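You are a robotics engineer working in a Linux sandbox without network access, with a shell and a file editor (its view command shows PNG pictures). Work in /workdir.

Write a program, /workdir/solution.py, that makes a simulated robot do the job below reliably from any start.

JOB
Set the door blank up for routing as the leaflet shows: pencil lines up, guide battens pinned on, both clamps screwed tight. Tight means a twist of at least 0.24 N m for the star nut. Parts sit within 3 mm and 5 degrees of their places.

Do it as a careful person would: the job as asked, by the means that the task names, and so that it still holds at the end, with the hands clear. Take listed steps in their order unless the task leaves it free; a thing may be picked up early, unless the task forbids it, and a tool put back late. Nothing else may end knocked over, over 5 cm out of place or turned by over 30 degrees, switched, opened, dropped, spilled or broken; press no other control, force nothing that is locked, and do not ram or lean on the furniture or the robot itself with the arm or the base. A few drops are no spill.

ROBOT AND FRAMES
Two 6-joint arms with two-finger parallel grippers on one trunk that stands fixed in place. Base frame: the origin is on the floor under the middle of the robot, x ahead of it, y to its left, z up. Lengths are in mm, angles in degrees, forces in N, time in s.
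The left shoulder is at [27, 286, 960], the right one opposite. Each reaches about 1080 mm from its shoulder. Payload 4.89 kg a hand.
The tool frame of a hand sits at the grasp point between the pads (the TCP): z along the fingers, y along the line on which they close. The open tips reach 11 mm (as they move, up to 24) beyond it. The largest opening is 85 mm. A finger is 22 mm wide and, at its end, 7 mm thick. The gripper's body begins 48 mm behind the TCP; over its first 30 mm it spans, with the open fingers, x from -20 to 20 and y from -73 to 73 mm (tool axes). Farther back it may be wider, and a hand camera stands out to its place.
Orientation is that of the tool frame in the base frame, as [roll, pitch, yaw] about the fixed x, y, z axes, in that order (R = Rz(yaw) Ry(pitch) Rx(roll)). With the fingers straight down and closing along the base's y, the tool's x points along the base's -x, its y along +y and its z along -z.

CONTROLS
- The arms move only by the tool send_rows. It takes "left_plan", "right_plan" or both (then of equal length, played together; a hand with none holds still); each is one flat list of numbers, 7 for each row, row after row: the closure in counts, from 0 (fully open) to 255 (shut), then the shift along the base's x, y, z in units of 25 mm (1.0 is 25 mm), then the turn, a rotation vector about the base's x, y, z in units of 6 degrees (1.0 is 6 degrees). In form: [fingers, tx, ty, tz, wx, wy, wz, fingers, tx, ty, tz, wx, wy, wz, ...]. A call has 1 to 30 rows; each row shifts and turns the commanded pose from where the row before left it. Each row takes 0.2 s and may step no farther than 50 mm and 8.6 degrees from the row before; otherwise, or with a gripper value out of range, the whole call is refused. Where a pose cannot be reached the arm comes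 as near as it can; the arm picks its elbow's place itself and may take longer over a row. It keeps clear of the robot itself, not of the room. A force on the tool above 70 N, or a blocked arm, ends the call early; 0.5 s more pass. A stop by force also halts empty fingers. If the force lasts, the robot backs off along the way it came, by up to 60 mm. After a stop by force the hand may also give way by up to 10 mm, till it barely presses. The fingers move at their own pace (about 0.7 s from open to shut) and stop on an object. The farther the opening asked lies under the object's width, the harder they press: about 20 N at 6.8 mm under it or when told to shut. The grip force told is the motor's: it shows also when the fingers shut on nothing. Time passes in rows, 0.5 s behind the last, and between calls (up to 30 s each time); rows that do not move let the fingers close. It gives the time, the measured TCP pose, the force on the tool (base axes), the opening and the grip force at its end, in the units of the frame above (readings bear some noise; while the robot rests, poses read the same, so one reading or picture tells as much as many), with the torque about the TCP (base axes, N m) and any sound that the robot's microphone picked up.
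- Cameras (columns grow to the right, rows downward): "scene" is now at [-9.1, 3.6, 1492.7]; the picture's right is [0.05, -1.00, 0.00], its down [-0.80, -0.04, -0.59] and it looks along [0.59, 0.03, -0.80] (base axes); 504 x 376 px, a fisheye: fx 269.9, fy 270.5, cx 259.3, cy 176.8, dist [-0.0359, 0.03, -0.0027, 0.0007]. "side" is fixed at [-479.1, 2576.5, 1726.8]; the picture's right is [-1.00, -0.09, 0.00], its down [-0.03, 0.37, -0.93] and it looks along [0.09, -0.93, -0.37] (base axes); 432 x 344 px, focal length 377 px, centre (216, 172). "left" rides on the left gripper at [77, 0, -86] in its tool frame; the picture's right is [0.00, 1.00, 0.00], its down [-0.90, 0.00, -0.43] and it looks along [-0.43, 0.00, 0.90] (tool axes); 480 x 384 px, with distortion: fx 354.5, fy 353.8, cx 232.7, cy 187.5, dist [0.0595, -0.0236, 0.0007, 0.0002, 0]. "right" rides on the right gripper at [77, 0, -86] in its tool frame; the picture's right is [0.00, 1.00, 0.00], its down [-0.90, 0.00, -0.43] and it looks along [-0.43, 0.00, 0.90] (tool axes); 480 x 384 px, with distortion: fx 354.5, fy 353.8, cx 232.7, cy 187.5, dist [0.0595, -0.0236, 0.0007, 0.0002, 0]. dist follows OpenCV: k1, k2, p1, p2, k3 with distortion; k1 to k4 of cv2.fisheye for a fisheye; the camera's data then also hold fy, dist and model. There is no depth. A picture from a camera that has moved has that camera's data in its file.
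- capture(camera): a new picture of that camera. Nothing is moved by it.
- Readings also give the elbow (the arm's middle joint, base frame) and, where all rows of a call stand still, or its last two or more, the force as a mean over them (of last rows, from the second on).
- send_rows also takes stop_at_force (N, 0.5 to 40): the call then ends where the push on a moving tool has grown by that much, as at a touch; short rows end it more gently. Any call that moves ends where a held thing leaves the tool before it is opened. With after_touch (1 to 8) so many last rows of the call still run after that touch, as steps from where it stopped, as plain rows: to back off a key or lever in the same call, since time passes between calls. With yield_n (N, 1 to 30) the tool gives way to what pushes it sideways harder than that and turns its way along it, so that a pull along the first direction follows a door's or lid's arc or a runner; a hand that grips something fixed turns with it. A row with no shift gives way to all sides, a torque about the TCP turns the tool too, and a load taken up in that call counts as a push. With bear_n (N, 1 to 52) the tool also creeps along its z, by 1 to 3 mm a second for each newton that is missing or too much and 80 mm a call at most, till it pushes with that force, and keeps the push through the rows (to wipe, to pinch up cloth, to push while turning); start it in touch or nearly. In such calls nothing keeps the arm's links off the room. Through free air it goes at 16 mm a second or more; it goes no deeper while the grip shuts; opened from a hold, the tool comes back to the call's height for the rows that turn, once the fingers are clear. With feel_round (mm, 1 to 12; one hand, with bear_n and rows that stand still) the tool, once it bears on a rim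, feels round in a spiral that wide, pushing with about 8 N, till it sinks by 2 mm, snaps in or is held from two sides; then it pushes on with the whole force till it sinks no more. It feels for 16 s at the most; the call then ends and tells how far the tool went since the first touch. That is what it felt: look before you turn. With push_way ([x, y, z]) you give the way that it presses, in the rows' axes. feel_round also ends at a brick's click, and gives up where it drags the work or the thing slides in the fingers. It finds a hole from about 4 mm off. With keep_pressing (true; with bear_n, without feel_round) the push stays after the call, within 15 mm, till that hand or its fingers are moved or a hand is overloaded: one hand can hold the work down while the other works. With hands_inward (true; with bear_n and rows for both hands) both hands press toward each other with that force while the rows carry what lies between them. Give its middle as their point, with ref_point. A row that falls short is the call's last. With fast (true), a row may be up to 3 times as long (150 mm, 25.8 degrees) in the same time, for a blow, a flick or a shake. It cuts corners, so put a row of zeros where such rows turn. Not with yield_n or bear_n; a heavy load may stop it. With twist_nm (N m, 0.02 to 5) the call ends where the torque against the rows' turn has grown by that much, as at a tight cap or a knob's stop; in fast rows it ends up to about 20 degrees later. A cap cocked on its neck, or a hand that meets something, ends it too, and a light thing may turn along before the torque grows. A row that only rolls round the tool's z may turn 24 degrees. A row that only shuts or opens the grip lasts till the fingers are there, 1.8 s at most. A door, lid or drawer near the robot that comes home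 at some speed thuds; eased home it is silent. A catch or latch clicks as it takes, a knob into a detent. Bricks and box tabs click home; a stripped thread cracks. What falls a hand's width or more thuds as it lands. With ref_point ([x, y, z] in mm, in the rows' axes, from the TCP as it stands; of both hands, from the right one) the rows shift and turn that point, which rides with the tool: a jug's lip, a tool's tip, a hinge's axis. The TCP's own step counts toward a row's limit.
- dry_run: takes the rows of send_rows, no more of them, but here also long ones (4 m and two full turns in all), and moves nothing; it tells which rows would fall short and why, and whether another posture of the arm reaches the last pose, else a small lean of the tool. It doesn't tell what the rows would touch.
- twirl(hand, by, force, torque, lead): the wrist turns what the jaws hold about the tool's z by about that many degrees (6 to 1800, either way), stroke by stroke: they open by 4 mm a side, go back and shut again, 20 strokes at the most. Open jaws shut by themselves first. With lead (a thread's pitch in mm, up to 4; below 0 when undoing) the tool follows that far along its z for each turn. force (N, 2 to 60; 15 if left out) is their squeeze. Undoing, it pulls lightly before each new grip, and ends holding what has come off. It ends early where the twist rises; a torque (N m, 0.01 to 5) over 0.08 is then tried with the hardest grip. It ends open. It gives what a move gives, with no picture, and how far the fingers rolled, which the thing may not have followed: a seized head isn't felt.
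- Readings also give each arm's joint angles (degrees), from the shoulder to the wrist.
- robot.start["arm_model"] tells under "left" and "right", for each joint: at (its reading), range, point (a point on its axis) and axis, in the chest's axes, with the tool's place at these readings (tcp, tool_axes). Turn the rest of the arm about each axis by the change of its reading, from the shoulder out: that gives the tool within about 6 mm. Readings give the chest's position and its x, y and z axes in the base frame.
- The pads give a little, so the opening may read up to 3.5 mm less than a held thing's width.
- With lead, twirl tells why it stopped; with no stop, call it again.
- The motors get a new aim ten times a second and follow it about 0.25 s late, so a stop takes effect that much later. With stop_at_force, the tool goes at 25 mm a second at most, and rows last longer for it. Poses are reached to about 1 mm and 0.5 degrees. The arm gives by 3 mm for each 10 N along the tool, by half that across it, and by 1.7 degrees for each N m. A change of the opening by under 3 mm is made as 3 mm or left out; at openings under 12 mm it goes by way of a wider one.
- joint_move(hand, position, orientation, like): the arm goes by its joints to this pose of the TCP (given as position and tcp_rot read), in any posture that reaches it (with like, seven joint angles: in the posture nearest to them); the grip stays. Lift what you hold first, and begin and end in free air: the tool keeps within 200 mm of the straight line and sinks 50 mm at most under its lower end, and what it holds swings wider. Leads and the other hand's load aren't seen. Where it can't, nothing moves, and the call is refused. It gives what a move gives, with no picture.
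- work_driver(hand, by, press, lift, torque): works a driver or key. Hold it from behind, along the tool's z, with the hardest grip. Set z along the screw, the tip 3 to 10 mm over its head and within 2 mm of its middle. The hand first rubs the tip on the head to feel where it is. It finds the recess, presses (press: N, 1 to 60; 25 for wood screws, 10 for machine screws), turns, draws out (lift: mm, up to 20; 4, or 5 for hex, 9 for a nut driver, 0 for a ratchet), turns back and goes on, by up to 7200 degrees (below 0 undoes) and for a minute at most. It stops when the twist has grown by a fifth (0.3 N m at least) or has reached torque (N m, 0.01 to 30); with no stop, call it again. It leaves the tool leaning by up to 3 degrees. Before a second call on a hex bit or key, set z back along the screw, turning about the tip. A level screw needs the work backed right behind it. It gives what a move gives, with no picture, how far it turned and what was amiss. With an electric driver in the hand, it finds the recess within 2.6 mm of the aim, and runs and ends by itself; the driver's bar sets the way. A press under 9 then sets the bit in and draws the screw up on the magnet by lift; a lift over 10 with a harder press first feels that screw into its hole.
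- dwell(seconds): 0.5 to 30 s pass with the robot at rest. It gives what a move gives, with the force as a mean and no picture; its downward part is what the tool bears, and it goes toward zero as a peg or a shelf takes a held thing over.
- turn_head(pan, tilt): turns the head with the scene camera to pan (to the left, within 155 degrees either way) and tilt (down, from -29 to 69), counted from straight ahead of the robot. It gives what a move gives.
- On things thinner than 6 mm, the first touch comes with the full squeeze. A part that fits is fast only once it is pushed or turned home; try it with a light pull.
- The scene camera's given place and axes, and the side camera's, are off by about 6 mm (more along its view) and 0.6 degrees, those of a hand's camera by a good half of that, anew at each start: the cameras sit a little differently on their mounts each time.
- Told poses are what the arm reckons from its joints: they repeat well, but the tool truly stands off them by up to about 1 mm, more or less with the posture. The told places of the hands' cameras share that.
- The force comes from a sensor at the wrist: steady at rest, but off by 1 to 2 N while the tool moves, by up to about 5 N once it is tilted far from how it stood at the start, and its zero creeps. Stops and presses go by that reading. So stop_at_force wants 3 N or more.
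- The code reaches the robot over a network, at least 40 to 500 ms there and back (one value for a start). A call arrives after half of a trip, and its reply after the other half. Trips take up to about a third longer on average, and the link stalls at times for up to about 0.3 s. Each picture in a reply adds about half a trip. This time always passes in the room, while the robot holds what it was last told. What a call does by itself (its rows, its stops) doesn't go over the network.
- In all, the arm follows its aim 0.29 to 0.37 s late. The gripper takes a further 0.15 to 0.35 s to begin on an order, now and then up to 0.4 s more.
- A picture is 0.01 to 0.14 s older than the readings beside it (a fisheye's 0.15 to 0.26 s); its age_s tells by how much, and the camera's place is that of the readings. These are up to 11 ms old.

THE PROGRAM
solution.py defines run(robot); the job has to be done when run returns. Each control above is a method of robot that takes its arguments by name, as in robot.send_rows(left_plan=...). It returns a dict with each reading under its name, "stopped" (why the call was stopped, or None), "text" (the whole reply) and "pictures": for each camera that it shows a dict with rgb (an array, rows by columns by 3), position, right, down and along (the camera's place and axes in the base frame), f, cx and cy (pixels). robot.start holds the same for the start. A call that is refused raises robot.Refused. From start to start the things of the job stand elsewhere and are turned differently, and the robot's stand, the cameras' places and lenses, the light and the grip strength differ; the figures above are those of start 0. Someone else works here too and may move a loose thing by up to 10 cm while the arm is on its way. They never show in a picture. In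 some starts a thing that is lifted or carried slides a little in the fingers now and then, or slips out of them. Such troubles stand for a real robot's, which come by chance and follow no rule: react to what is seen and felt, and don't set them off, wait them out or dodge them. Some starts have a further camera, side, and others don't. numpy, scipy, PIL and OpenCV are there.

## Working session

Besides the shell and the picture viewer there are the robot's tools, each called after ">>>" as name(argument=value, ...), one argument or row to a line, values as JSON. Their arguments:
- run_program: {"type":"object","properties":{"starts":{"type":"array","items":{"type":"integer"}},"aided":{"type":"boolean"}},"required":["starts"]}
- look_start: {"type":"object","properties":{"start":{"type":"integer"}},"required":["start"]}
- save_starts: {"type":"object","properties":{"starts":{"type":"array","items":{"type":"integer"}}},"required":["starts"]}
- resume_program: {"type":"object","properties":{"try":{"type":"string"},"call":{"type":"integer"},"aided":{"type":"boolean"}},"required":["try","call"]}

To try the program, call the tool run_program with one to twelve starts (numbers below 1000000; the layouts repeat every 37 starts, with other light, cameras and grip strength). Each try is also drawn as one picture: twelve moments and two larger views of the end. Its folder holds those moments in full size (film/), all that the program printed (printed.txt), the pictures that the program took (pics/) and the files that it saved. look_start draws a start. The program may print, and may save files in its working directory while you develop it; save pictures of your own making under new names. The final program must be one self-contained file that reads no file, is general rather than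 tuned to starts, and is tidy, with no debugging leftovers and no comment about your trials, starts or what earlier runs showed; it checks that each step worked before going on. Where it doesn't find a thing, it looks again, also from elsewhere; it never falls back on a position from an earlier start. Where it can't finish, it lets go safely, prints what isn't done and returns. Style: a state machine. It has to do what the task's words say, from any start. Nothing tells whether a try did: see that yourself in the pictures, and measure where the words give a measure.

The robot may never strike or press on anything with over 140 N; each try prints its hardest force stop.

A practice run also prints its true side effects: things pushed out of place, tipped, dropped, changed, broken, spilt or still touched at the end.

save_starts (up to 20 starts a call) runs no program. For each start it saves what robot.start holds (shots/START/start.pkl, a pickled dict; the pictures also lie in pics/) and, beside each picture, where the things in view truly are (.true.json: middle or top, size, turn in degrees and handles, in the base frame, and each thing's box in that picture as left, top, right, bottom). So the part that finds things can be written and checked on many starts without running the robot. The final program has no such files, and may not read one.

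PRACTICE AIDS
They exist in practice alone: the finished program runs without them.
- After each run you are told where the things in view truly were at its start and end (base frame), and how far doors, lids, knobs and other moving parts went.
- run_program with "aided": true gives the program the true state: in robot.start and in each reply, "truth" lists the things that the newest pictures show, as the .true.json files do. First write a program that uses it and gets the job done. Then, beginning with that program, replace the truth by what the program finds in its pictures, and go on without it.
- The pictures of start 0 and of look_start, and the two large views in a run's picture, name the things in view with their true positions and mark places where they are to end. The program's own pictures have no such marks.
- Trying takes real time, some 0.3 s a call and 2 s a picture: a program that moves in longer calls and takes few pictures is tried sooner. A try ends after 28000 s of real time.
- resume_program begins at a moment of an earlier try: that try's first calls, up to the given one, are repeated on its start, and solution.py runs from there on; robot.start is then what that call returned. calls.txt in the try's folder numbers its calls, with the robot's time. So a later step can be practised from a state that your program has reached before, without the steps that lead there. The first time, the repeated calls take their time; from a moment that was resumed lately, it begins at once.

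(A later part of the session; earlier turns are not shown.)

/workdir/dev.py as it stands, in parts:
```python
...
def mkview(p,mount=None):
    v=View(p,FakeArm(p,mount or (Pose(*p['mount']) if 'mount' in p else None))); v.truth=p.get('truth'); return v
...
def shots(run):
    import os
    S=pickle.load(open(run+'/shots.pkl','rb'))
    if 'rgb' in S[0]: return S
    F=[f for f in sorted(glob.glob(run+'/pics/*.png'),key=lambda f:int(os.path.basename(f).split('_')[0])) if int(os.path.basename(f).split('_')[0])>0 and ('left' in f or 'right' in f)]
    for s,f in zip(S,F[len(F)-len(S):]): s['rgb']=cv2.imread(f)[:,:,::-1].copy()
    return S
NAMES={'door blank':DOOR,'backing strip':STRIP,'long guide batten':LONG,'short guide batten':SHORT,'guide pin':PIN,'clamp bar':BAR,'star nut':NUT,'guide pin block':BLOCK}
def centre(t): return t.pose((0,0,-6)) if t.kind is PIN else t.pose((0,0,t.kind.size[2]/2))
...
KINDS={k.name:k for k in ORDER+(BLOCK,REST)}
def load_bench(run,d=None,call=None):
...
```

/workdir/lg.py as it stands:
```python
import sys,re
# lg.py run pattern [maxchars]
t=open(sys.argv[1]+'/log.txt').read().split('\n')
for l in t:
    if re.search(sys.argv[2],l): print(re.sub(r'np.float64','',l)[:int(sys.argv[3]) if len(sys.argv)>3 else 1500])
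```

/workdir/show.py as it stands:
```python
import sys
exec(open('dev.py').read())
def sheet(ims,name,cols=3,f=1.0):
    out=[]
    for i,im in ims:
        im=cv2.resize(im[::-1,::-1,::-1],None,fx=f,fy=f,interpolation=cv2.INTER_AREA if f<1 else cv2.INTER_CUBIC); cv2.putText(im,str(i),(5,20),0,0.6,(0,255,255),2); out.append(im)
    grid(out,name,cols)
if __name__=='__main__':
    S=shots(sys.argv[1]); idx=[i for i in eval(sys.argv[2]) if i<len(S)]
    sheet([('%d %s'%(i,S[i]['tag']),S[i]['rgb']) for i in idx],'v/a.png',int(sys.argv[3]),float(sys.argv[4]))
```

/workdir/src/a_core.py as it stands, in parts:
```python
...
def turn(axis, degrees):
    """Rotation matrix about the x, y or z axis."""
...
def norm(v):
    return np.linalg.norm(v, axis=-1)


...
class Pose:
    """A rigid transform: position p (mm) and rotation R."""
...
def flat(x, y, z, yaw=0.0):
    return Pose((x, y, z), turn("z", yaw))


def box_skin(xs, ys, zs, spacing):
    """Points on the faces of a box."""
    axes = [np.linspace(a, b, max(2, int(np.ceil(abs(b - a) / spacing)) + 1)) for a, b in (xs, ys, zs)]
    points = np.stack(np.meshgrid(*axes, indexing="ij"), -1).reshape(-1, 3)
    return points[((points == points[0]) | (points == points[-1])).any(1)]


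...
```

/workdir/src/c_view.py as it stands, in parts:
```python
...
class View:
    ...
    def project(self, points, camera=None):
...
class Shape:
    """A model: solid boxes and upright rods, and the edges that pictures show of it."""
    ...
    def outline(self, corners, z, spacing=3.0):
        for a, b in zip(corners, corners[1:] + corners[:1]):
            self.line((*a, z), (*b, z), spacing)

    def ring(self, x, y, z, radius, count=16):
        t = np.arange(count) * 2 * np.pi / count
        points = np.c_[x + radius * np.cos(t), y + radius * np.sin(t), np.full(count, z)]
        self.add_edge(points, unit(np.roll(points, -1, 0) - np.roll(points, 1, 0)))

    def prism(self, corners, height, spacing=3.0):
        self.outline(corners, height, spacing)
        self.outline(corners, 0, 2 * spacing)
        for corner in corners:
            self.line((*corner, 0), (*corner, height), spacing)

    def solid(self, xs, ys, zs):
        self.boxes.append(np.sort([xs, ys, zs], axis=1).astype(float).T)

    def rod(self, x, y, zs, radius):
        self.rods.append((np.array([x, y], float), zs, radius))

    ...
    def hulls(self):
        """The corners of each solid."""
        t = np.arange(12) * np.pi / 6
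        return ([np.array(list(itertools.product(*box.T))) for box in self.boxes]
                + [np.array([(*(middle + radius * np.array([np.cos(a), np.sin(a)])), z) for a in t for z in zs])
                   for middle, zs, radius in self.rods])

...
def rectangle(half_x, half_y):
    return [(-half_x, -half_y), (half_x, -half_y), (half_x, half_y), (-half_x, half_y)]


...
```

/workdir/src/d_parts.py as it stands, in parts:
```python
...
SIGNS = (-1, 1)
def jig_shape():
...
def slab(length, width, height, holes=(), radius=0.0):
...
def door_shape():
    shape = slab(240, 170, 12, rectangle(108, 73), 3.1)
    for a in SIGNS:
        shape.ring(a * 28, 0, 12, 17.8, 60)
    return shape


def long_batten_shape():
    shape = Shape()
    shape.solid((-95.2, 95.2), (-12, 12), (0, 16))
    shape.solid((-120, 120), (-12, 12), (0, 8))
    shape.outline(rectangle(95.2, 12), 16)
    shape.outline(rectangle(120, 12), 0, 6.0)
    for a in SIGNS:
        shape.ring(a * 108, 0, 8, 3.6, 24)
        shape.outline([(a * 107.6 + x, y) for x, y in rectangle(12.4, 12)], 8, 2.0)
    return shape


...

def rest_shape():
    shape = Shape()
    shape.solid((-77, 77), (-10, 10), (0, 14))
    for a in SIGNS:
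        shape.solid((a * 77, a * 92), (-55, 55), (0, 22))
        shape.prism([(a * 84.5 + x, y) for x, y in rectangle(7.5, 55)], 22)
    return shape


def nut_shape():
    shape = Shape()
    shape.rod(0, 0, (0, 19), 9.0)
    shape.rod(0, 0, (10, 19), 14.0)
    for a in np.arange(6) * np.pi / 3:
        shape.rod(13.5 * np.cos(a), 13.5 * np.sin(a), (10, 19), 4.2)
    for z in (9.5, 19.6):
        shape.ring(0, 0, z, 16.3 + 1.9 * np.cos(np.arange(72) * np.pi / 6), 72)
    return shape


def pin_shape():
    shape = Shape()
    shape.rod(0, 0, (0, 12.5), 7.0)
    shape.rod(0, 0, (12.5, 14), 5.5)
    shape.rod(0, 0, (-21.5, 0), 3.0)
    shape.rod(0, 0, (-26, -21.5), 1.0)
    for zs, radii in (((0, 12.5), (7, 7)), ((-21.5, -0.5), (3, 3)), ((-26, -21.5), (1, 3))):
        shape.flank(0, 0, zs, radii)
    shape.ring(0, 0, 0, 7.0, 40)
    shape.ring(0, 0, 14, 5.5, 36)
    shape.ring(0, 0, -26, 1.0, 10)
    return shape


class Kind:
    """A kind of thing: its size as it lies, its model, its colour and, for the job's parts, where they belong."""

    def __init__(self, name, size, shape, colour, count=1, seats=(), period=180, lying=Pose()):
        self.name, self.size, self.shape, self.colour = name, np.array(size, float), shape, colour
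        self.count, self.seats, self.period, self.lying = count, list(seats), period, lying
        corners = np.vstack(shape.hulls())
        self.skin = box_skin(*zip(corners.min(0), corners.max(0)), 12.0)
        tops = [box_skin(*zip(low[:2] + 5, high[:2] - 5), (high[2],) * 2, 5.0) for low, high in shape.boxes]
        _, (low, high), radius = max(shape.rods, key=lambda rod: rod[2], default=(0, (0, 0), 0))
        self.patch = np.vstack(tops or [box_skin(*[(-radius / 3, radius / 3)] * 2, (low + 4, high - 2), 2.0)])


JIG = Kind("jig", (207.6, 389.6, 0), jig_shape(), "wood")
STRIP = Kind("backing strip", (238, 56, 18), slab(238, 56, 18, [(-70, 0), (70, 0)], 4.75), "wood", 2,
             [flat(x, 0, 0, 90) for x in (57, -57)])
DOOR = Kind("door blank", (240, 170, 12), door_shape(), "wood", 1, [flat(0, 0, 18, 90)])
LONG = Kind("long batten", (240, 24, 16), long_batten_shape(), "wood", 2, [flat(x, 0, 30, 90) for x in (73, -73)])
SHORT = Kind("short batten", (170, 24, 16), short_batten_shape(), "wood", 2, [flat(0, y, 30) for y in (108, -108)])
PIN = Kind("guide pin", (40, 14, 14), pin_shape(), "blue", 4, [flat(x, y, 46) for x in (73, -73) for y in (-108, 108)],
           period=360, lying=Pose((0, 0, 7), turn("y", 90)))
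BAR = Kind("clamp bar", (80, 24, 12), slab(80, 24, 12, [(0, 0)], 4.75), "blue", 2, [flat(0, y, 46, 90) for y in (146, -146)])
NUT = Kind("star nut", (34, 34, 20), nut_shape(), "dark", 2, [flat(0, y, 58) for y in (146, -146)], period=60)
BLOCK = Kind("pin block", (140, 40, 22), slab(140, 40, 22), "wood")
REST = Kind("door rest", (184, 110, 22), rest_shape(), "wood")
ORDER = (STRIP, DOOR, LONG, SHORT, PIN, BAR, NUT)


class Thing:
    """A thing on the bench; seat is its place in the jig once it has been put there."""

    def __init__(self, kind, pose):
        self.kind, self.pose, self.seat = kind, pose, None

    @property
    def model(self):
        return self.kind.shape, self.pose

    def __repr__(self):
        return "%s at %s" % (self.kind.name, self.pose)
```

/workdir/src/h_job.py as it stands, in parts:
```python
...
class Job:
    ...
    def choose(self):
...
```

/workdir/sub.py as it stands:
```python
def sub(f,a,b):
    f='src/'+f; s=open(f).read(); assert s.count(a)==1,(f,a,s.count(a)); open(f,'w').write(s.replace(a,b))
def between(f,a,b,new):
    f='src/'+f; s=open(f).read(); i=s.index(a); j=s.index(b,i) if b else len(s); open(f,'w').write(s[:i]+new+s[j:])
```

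```bash
cd /workdir && cat > t34.py <<'E'
exec(open('show.py').read().split("if __name__")[0])
ims=[]
for r,idx in (('2',(68,69,117)),('4',(56,57,58)),('7',(44,45,67)),('10',(70,145,146))):
    S=shots('runs/018_start'+r)
    for i in idx: ims.append(('%s/%d'%(r,i),S[i]['rgb']))
sheet(ims,'v/a.png',3,1.0)
E
python3 t34.py
```

```text
(no output)
```

View /workdir/v/a.png

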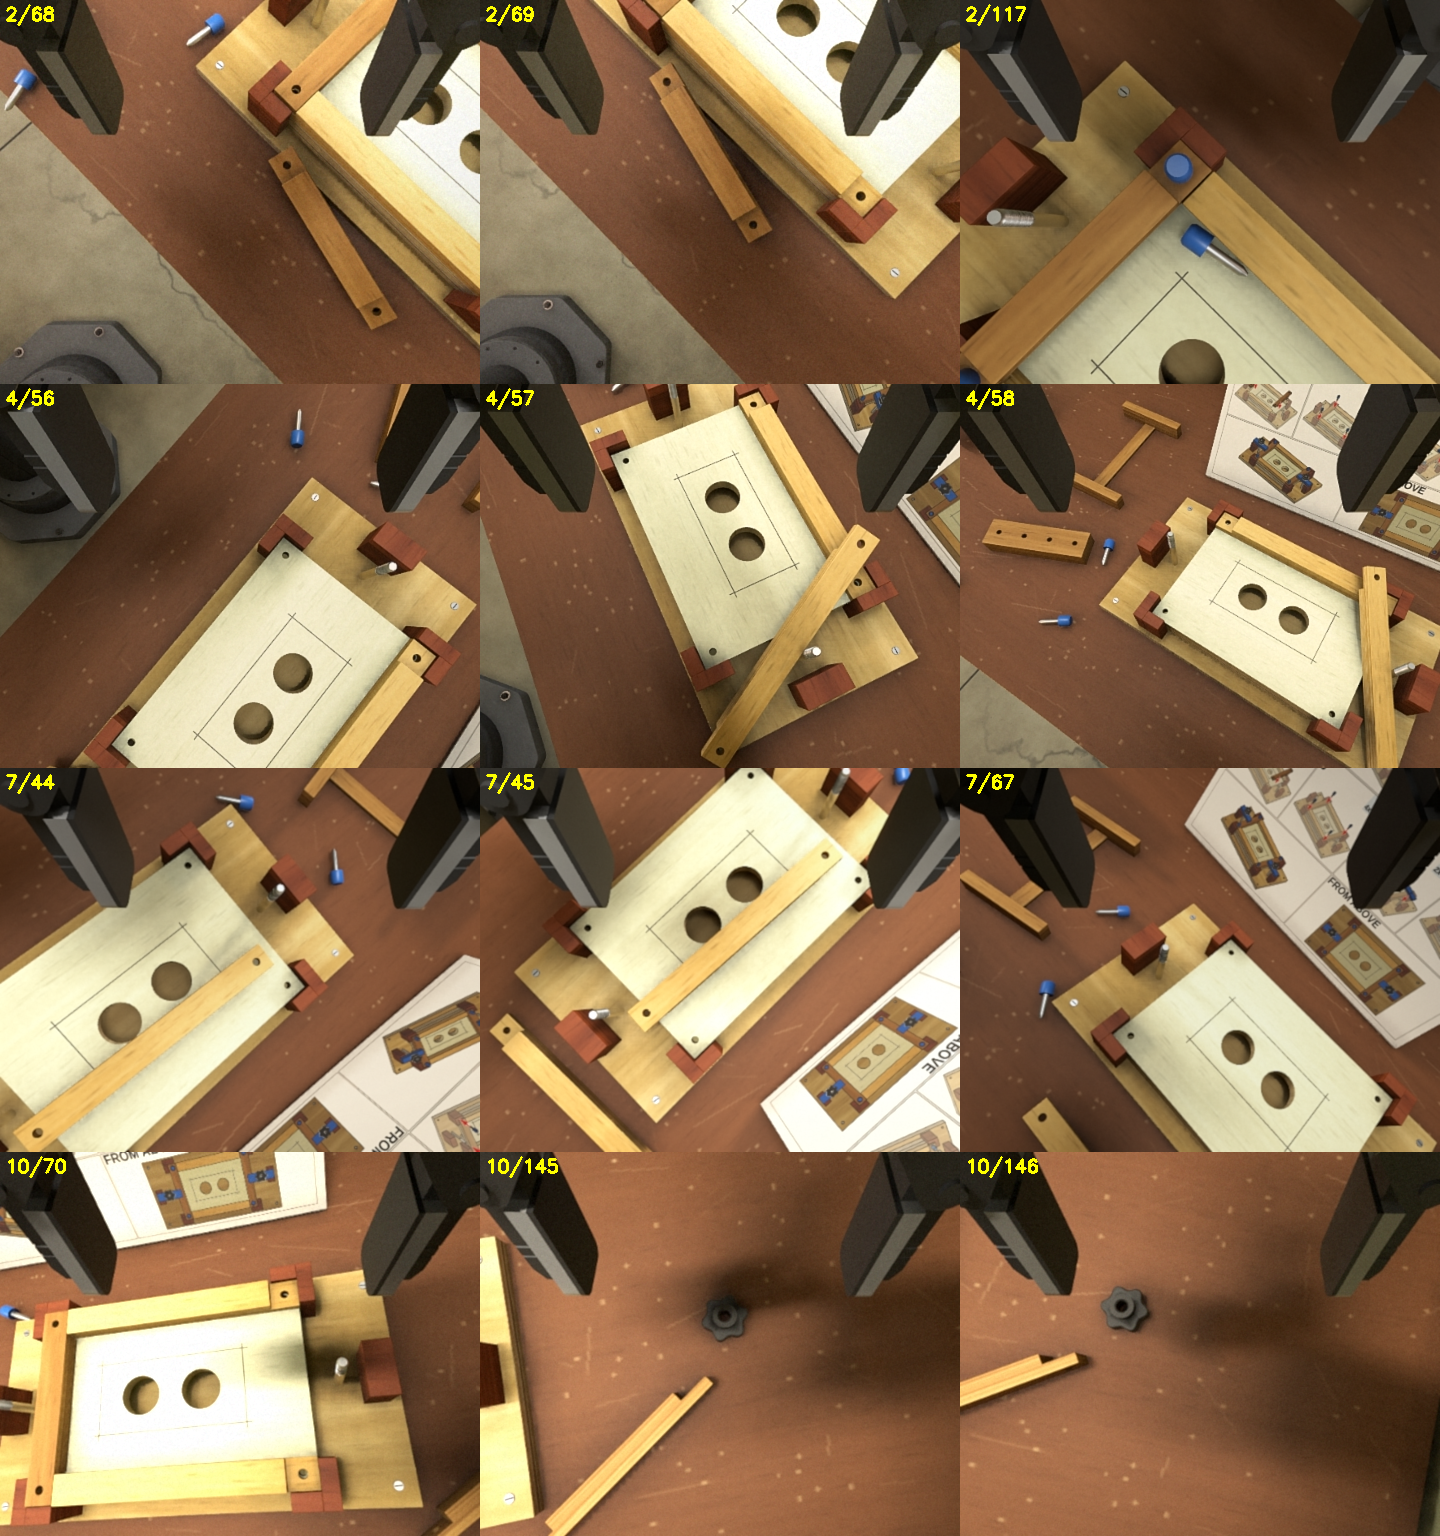

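```bash
cd /workdir && for r in runs/014_start{6,11,33} runs/018_start8; do python3 lg.py $r 'star nut' 3000 | grep -o 'width [0-9.]*' | tr '\n' ' '; done; cat > t34.py <<'E'
exec(open('show.py').read().split("if __name__")[0])
ims=[]
for r,idx in (('8',(156,171,172,173,174,175)),('10',(145,146,165,166,167,168))):
    S=shots('runs/018_start'+r)
    for i in idx:
        v=mkview(S[i]); t=[t for t in S[i]['truth'] if 'nut' in t['name'] and t['centre'][2]<780]
        t=min(t,key=lambda t:norm(v.project(np.array(t['centre']))-(240,160))) if t else None
        if t is None: print(r,i,'none'); continue
        u=v.project(np.array(t['centre'],float)); print(r,i,S[i]['tag'],t)
        ims.append(('%s/%d'%(r,i),cv2.resize(cv2.getRectSubPix((255*(S[i]['rgb']/255)**0.6).astype(np.uint8),(110,110),tuple(map(float,u))),None,fx=3,fy=3,interpolation=cv2.INTER_CUBIC)))
sheet(ims,'v/a.png',4,1.0)
E
python3 t34.py | cut -c1-220
```

```text
width 34.90 width 34.90 width 34.90 width 34.80 width 34.80 width 34.80 width 34.80 width 35.10 width 35.10 width 34.80 width 34.80 width 35.10 width 34.80 width 34.80 width 34.80 width 34.80 8 156 check {'name': 'star nut', 'centre': [726.0, -416.0, 750.0], 'size': [35.0, 35.0, 20.0], 'yaw': 123.0, 'tilt': 0, 'foot_top_z': [740.0, 760.0]}
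8 171 check {'name': 'star nut', 'centre': [655.0, -104.0, 753.0], 'size': [35.0, 35.0, 20.0], 'yaw': -104.0, 'tilt': 47, 'foot_top_z': [734.0, 773.0]}
8 172 check {'name': 'star nut', 'centre': [655.0, -104.0, 753.0], 'size': [35.0, 35.0, 20.0], 'yaw': -104.0, 'tilt': 47, 'foot_top_z': [734.0, 773.0]}
8 173 approach {'name': 'star nut', 'centre': [655.0, -104.0, 753.0], 'size': [35.0, 35.0, 20.0], 'yaw': -104.0, 'tilt': 47, 'foot_top_z': [734.0, 773.0]}
8 174 approach {'name': 'star nut', 'centre': [655.0, -104.0, 753.0], 'size': [35.0, 35.0, 20.0], 'yaw': -104.0, 'tilt': 47, 'foot_top_z': [734.0, 773.0]}
8 175 approach {'name': 'star nut', 'centre': [666.0, -40.0, 750.0], 'size': [35.0, 35.0, 20.0], 'yaw': 120.0, 'tilt': 0, 'foot_top_z': [740.0, 760.0]}
10 145 check {'name': 'star nut', 'centre': [850.0, -394.0, 750.0], 'size': [35.0, 35.0, 20.0], 'yaw': 154.0, 'tilt': 180, 'foot_top_z': [740.0, 760.0]}
10 146 check {'name': 'star nut', 'centre': [850.0, -394.0, 750.0], 'size': [35.0, 35.0, 20.0], 'yaw': 154.0, 'tilt': 180, 'foot_top_z': [740.0, 760.0]}
10 165 approach {'name': 'star nut', 'centre': [850.0, -394.0, 750.0], 'size': [35.0, 35.0, 20.0], 'yaw': 154.0, 'tilt': 180, 'foot_top_z': [740.0, 760.0]}
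10 166 none
10 167 check {'name': 'star nut', 'centre': [850.0, -378.0, 750.0], 'size': [35.0, 35.0, 20.0], 'yaw': 159.0, 'tilt': 180, 'foot_top_z': [740.0, 760.0]}
10 168 check {'name': 'star nut', 'centre': [850.0, -378.0, 750.0], 'size': [35.0, 35.0, 20.0], 'yaw': 159.0, 'tilt': 180, 'foot_top_z': [740.0, 760.0]}
```

View /workdir/v/a.png

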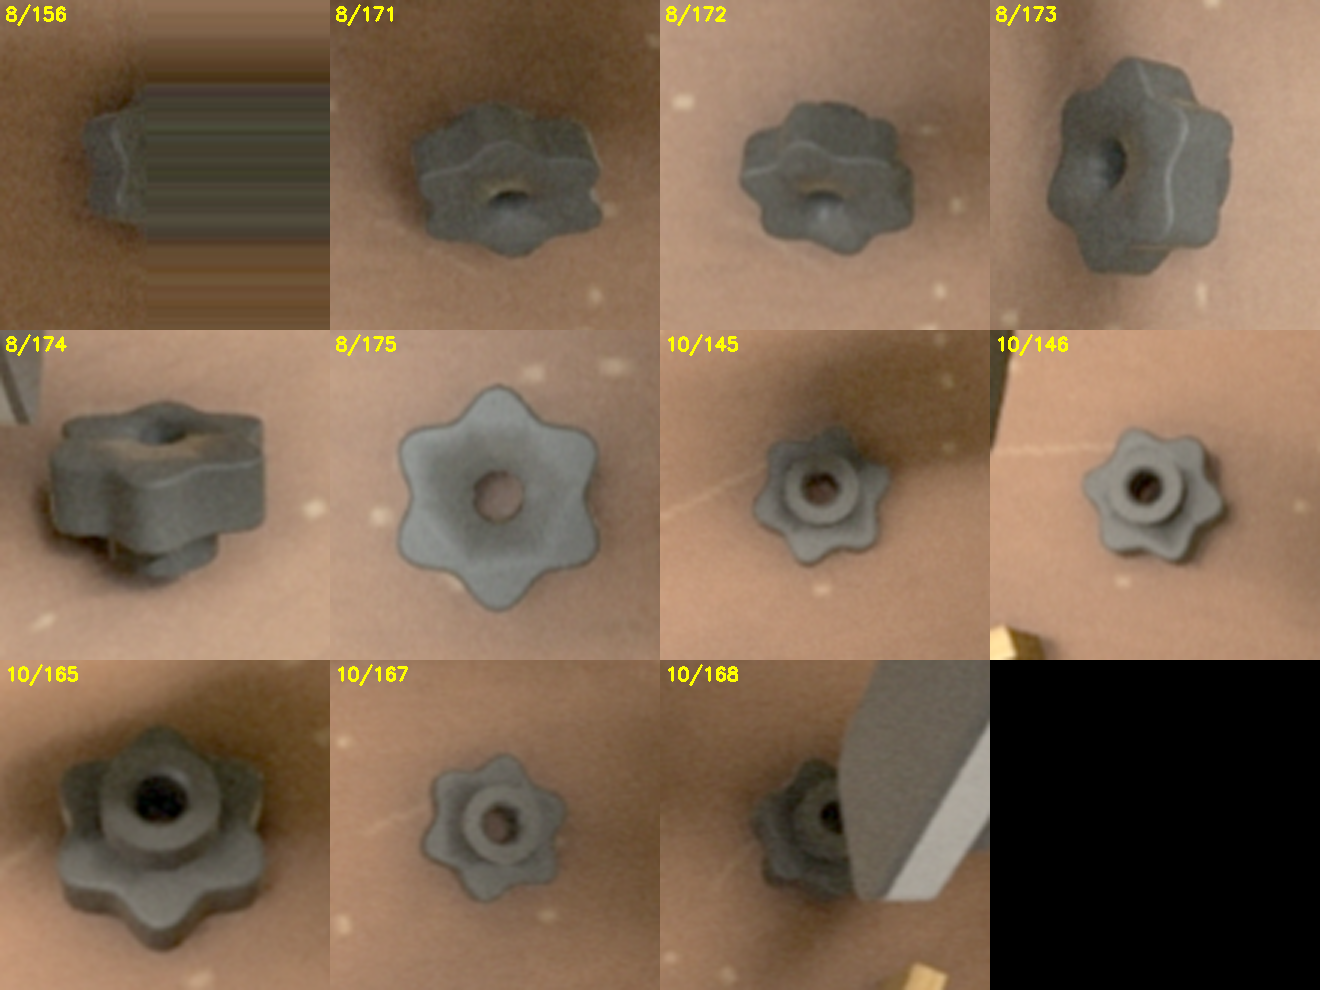

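```bash
cd /workdir && cp -r src src_bak_018 && cat > e1.py <<'E'
from sub import *
between('d_parts.py','def long_batten_shape():','def rest_shape():','''def batten_shape(length, laps_low):
    """A batten with a half lap and a hole at each end."""
    shape, end, shoulder = Shape(), length / 2, length / 2 - 24.8
    shape.solid((-shoulder, shoulder), (-12, 12), (0, 16))
    shape.solid((-end, end), (-12, 12), (0, 8) if laps_low else (8, 16))
    shape.outline(rectangle(shoulder if laps_low else end, 12), 16, 3.0 if laps_low else 2.5)
    shape.outline(rectangle(end if laps_low else shoulder, 12), 0, 6.0)
    for a in SIGNS:
        shape.ring(a * (end - 12), 0, 8 if laps_low else 16, 3.6, 24)
        if laps_low:
            shape.outline([(a * (end - 12.4) + x, y) for x, y in rectangle(12.4, 12)], 8, 2.0)
    return shape


def edgewise_shape(length, lap_side):
    """A batten on its edge, with its underside toward -y."""
    shape, end, shoulder = Shape(), length / 2, length / 2 - 24.8
    shape.solid((-shoulder, shoulder), (-8, 8), (0, 24))
    shape.solid((-end, end), (0, 8 * lap_side), (0, 24))
    half = [(end, 8 * lap_side), (end, 0), (shoulder, 0), (shoulder, -8 * lap_side)]
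    shape.prism(half + [(-x, y) for x, y in half[::-1]], 24, 2.0)
    return shape


''')
between('d_parts.py','def nut_shape():','def pin_shape():','''def nut_shape(hub_up):
    shape, star = Shape(), (1, 10) if hub_up else (10, 19)
    shape.rod(0, 0, (0, 19), 9.0)
    shape.rod(0, 0, star, 14.0)
    for a in np.arange(6) * np.pi / 3:
        shape.rod(13.5 * np.cos(a), 13.5 * np.sin(a), star, 4.2)
    for z in (star[0] - 0.5, star[1] + 0.6):
        shape.ring(0, 0, z, 16.3 + 1.9 * np.cos(np.arange(72) * np.pi / 6), 72)
    for radius in (4.2, 9.0) if hub_up else ():
        shape.ring(0, 0, 20, radius, 24)
    return shape


''')
between('d_parts.py','class Kind:','class Thing:','''class Kind:
    """A kind of thing: its size as it lies, its model, its colour and, for the job's parts, where they belong.

    A part that has fallen over counts as a kind of its own, one of the postures of the proper kind."""

    def __init__(self, name, size, shape, colour, count=1, seats=(), period=180, lying=Pose()):
        self.name, self.size, self.shape, self.colour = name, np.array(size, float), shape, colour
        self.count, self.seats, self.period, self.lying = count, list(seats), period, lying
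        self.proper, self.postures, self.righted = self, [self], None
        self.rests = [flat(0, 0, 0, yaw) for yaw in {60: (0, 15, 30, 45), 180: (0,), 360: (0, 180)}[period]]
        self.corners = np.vstack(shape.hulls())
        self.skin = box_skin(*zip(self.corners.min(0), self.corners.max(0)), 12.0)
        tops = [box_skin(*zip(low[:2] + 4, high[:2] - 4), (high[2],) * 2, 5.0) for low, high in shape.boxes]
        _, (low, high), radius = max(shape.rods, key=lambda rod: rod[2], default=(0, (0, 0), 0))
        self.patch = np.vstack(tops or [box_skin(*[(-radius / 3, radius / 3)] * 2, (low + 4, high - 2), 2.0)])

    def tipped(self, axis, degrees):
        """Its pose when it is turned so far and set down on the origin."""
        corners = self.corners @ turn(axis, degrees).T
        return Pose((*-corners[:, :2].mean(0), -corners[:, 2].min()), turn(axis, degrees))

    def add_posture(self, size, shape, period, righting):
        """A way to lie from which it has to be turned about an axis by so many degrees."""
        kind = Kind(self.name, size, shape, self.colour, self.count, period=period)
        kind.proper, kind.righted = self, kind.tipped(*righting)
        self.postures.append(kind)


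JIG = Kind("jig", (207.6, 389.6, 0), jig_shape(), "wood")
STRIP = Kind("backing strip", (238, 56, 18), slab(238, 56, 18, [(-70, 0), (70, 0)], 4.75), "wood", 2,
             [flat(x, 0, 0, 90) for x in (57, -57)])
DOOR = Kind("door blank", (240, 170, 12), door_shape(), "wood", 1, [flat(0, 0, 18, 90)])
LONG = Kind("long batten", (240, 24, 16), batten_shape(240, True), "wood", 2, [flat(x, 0, 30, 90) for x in (73, -73)])
SHORT = Kind("short batten", (170, 24, 16), batten_shape(170, False), "wood", 2, [flat(0, y, 30) for y in (108, -108)])
PIN = Kind("guide pin", (40, 14, 14), pin_shape(), "blue", 4, [flat(x, y, 46) for x in (73, -73) for y in (-108, 108)],
           period=360, lying=Pose((0, 0, 7), turn("y", 90)))
BAR = Kind("clamp bar", (80, 24, 12), slab(80, 24, 12, [(0, 0)], 4.75), "blue", 2, [flat(0, y, 46, 90) for y in (146, -146)])
NUT = Kind("star nut", (34, 34, 20), nut_shape(False), "dark", 2, [flat(0, y, 58) for y in (146, -146)], period=60)
BLOCK = Kind("pin block", (140, 40, 22), slab(140, 40, 22), "wood")
REST = Kind("door rest", (184, 110, 22), rest_shape(), "wood")
ORDER = (STRIP, DOOR, LONG, SHORT, PIN, BAR, NUT)

LONG.add_posture((240, 24, 16), batten_shape(240, False), 180, ("y", 180))
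LONG.add_posture((240, 16, 24), edgewise_shape(240, -1), 360, ("x", 45))
SHORT.add_posture((170, 24, 16), batten_shape(170, True), 180, ("y", 180))
SHORT.add_posture((170, 16, 24), edgewise_shape(170, 1), 360, ("x", 45))
BAR.add_posture((80, 12, 24), slab(80, 12, 24), 180, ("x", 42))
NUT.add_posture((34, 34, 20), nut_shape(True), 60, ("y", -107))
NUT.rests += [flat(0, 0, 0, yaw) * NUT.tipped("y", 47) * spin for yaw in range(0, 360, 20) for spin in NUT.rests]


''')
E
python3 e1.py && cat > t35.py <<'E'
# collects the recorded falls: views, bench, guess and truth
import re,sys
exec(open('dev.py').read())
cases=[]
for r in sorted(glob.glob('runs/01[4-9]_*')+glob.glob('runs/0[2-9]*')):
    try: log=open(r+'/log.txt').read(); S=None
    except Exception: continue
    for m in re.finditer(r'FELL \(([-\d.]+), ([-\d.]+), ([-\d.]+); yaw ([-\d.]+), lean [-\d.]+\); \[check\]([^\n]*)',log):
        S=S or shots(r); idx=[int(i) for i in re.findall(r'#(\d+)',m.group(5))]
        idx=[i for i in idx if i<len(S) and S[i]['tag']=='check']
        if not idx: continue
        d=S[idx[0]]['job']; kind=d['kind']; near=flat(*map(float,m.groups()[:4])); near.p[2]=min(near.p[2],800)
        k=min((i for i,t in enumerate(d['things']) if t[0]==kind),key=lambda i:norm(d['things'][i][1][0]-near.p))
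        d=dict(d); d['things']=[t for i,t in enumerate(d['things']) if i!=k]
        b=load_bench(r,d)
        T=[t for i in idx for t in S[i]['truth'] if NAMES.get(t['name']) is KINDS[kind] and all(norm(centre(u)-t['centre'])>6 for u in b.things if u.kind is KINDS[kind])]
        cases.append(dict(run=r,idx=idx,d=d,kind=kind,near=pk if 0 else (near.p,near.R),truth=T[0] if T else None,shots=[S[i] for i in idx]))
        print(len(cases)-1,r[5:],idx,kind,T and (T[0]['centre'],T[0].get('tilt'),T[0].get('yaw')))
pickle.dump(cases,open('falls.pkl','wb'))
E
python3 t35.py
```

```text
0 014_start11 [18, 19] backing strip ([675.0, -183.0, 749.0], 0, -68.0)
1 014_start11 [24, 25] backing strip ([897.0, -40.0, 764.0], 0, 90.0)
2 014_start11 [121, 122] star nut ([671.0, -83.0, 750.0], 0, -117.0)
3 014_start40 [68, 69] guide pin ([766.0, 465.0, 747.0], 90, 59.0)
4 014_start40 [78, 79] guide pin ([782.0, 406.0, 747.0], 90, 36.0)
5 014_start40 [114, 115] clamp bar ([778.0, -516.0, 746.0], 0, -75.0)
6 014_start42 [49, 50] long batten ([957.0, -93.0, 788.0], 20, 63.0)
7 014_start42 [106, 107] short batten ([839.0, -147.0, 801.0], 0, 90.0)
8 014_start66 [17, 18] backing strip ([639.0, 90.0, 749.0], 0, -98.0)
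9 018_start10 [32, 33] door blank ([824.0, 25.0, 813.0], 17, 62.0)
10 018_start10 [58, 59] short batten ([958.0, -365.0, 748.0], 0, -63.0)
11 018_start10 [70, 71, 72, 73, 74, 75] short batten ([761.0, -301.0, 752.0], 90, -145.0)
12 018_start10 [84, 85] guide pin ([747.0, 337.0, 747.0], 90, 103.0)
13 018_start10 [96, 97] guide pin ([876.0, 217.0, 747.0], 90, -65.0)
14 018_start10 [108, 109] guide pin ([675.0, 18.0, 747.0], 90, 13.0)
15 018_start10 [114, 115] guide pin ([714.0, -15.0, 747.0], 90, -73.0)
16 018_start10 [127, 128] clamp bar ([877.0, -270.0, 746.0], 0, 170.0)
17 018_start10 [145, 146] star nut ([850.0, -394.0, 750.0], 180, 154.0)
18 018_start10 [167, 168] star nut ([850.0, -378.0, 750.0], 180, 159.0)
19 018_start15 [48, 49, 50, 51, 52, 53] long batten ([318.0, 150.0, 8.0], 180, 177.0)
20 018_start2 [18, 19] backing strip ([690.0, -178.0, 749.0], 0, -85.0)
21 018_start2 [50, 51] long batten ([665.0, -38.0, 748.0], 0, 90.0)
22 018_start2 [68, 69] short batten ([712.0, -38.0, 757.0], 164, -14.0)
23 018_start2 [81, 82] guide pin ([784.0, -104.0, 792.0], 90, -171.0)
24 018_start2 [91, 92] guide pin ([799.0, 411.0, 747.0], 90, 58.0)
25 018_start2 [101, 102] guide pin ([662.0, -44.0, 747.0], 90, -178.0)
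26 018_start4 [32, 33] door blank ([941.0, 347.0, 768.0], 0, 3.0)
27 018_start4 [44, 45] long batten ([891.0, -27.0, 793.0], 0, 79.0)
28 018_start4 [56, 57, 58, 59, 60, 61] long batten ([829.0, -123.0, 790.0], 159, 30.0)
29 018_start7 [32, 33] door blank ([851.0, 300.0, 768.0], 0, 12.0)
30 018_start7 [44, 45] long batten ([871.0, -53.0, 793.0], 180, 87.0)
31 018_start8 [32, 33] door blank ([906.0, 281.0, 768.0], 0, 9.0)
32 018_start8 [60, 61, 62, 63] short batten ([875.0, -200.0, 778.0], 159, -166.0)
33 018_start8 [77, 78, 79, 80] short batten ([885.0, -216.0, 772.0], 22, 16.0)
34 018_start8 [90, 91] guide pin ([789.0, 273.0, 747.0], 90, 11.0)
35 018_start8 [100, 101] guide pin ([635.0, 432.0, 747.0], 90, -136.0)
36 018_start8 [110, 111] guide pin ([730.0, 95.0, 755.0], 119, 109.0)
37 018_start8 [122, 123] guide pin ([664.0, -82.0, 747.0], 90, 175.0)
38 018_start8 [133, 134] clamp bar ([832.0, -311.0, 746.0], 180, 150.0)
39 018_start8 [145, 146] clamp bar ([753.0, -327.0, 746.0], 0, -140.0)
40 018_start8 [156, 157] star nut ([726.0, -416.0, 750.0], 0, 123.0)
41 018_start8 [171, 172] star nut ([655.0, -104.0, 753.0], 47, -104.0)
42 018_start9 [21, 22] backing strip ([880.0, -42.0, 772.0], 15, 92.0)
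43 018_start9 [33, 34] backing strip ([646.0, -211.0, 749.0], 0, -89.0)
44 018_start9 [45, 46] door blank ([798.0, 234.0, 787.0], 15, 44.0)
45 018_start9 [63, 64] long batten ([693.0, -54.0, 748.0], 0, 89.0)
46 018_start9 [75, 76] short batten ([857.0, -304.0, 748.0], 0, -95.0)
47 018_start9 [94, 95] short batten ([844.0, -254.0, 748.0], 0, -87.0)
48 018_start9 [98, 99] short batten ([682.0, -31.0, 748.0], 0, -170.0)
49 018_start9 [161, 162] clamp bar ([844.0, -416.0, 746.0], 0, 16.0)
50 018_start9 [190, 191, 192, 193] star nut ([840.0, -186.0, 823.0], 0, -33.0)
```

```bash
cd /workdir && cat > t36.py <<'E'
import re,glob,collections,numpy as np
D=collections.defaultdict(list)
for r in sorted(glob.glob('runs/01[4-9]_*')+glob.glob('runs/0[2-9]*')):
    try: log=open(r+'/log.txt').read()
    except Exception: continue
    for l in log.split('\n'):
        m=re.match(r'\[choose@(\d+)\] \w+ (\w+ \w+) at',l)
        if m:
            s=[float(x) for x in re.findall(r'in hand \[[^;]*\] ([\d.]+);',l)]
            if s: D[m.group(2)].append((max(s[:2]),min(s),r[5:],m.group(1)))
for k,v in D.items(): print(k,len(v),sorted(v)[:9])
E
python3 t36.py
```

```text
backing strip 38 [(0.95, 0.93, '018_start2', '74'), (0.96, 0.8, '018_start9', '58'), (0.97, 0.88, '014_start59', '55'), (0.97, 0.94, '014_start40', '33'), (0.98, 0.94, '014_start66', '46'), (0.98, 0.97, '014_start59', '33'), (0.99, 0.87, '018_start10', '33'), (0.99, 0.88, '014_start61', '55'), (0.99, 0.92, '014_start54', '58')]
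door blank 22 [(0.98, 0.91, '018_start10', '99'), (1.0, 0.94, '014_start49', '81'), (1.0, 0.96, '014_start40', '79'), (1.0, 0.96, '014_start54', '82'), (1.0, 0.96, '014_start59', '78'), (1.0, 0.97, '018_start7', '99'), (1.0, 0.97, '018_start8', '97'), (1.0, 0.97, '018_start9', '141'), (1.0, 0.98, '014_start33', '80')]
long batten 43 [(0.48, 0.48, '018_start7', '272'), (0.49, 0.43, '018_start7', '250'), (0.51, 0.45, '018_start7', '174'), (0.56, 0.54, '018_start7', '140'), (0.63, 0.59, '018_start7', '222'), (0.63, 0.62, '018_start7', '202'), (0.86, 0.79, '018_start9', '201'), (0.87, 0.8, '014_start54', '105'), (0.89, 0.89, '018_start9', '322')]
short batten 60 [(0.88, 0.84, '018_start2', '237'), (0.88, 0.88, '018_start10', '208'), (0.93, 0.91, '014_start42', '433'), (0.93, 0.93, '018_start8', '169'), (0.94, 0.9, '014_start42', '727'), (0.94, 0.91, '014_start42', '507'), (0.94, 0.93, '014_start42', '629'), (0.95, 0.85, '014_start42', '1019'), (0.95, 0.93, '014_start42', '396')]
guide pin 53 [(0.87, 0.83, '018_start9', '513'), (0.88, 0.77, '014_start40', '269'), (0.89, 0.8, '014_start33', '276'), (0.89, 0.86, '018_start10', '431'), (0.9, 0.82, '014_start49', '264'), (0.9, 0.84, '014_start6', '305'), (0.9, 0.85, '017_start59', '287'), (0.9, 0.89, '014_start59', '247'), (0.9, 0.9, '014_start33', '198')]
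clamp bar 30 [(0.9, 0.86, '018_start8', '517'), (0.91, 0.9, '014_start54', '370'), (0.93, 0.86, '018_start9', '578'), (0.94, 0.92, '014_start11', '384'), (0.94, 0.93, '014_start54', '390'), (0.94, 0.94, '018_start8', '500'), (0.95, 0.89, '014_start59', '567'), (0.95, 0.89, '018_start10', '474'), (0.95, 0.91, '018_start8', '479')]
star nut 29 [(0.47, 0.47, '018_start10', '597'), (0.8, 0.78, '014_start33', '354'), (0.85, 0.8, '015_start66', '420'), (0.85, 0.83, '014_start61', '413'), (0.86, 0.79, '018_start10', '633'), (0.86, 0.85, '014_start40', '443'), (0.87, 0.78, '018_start10', '729'), (0.87, 0.79, '014_start49', '435'), (0.87, 0.82, '014_start40', '474')]
```

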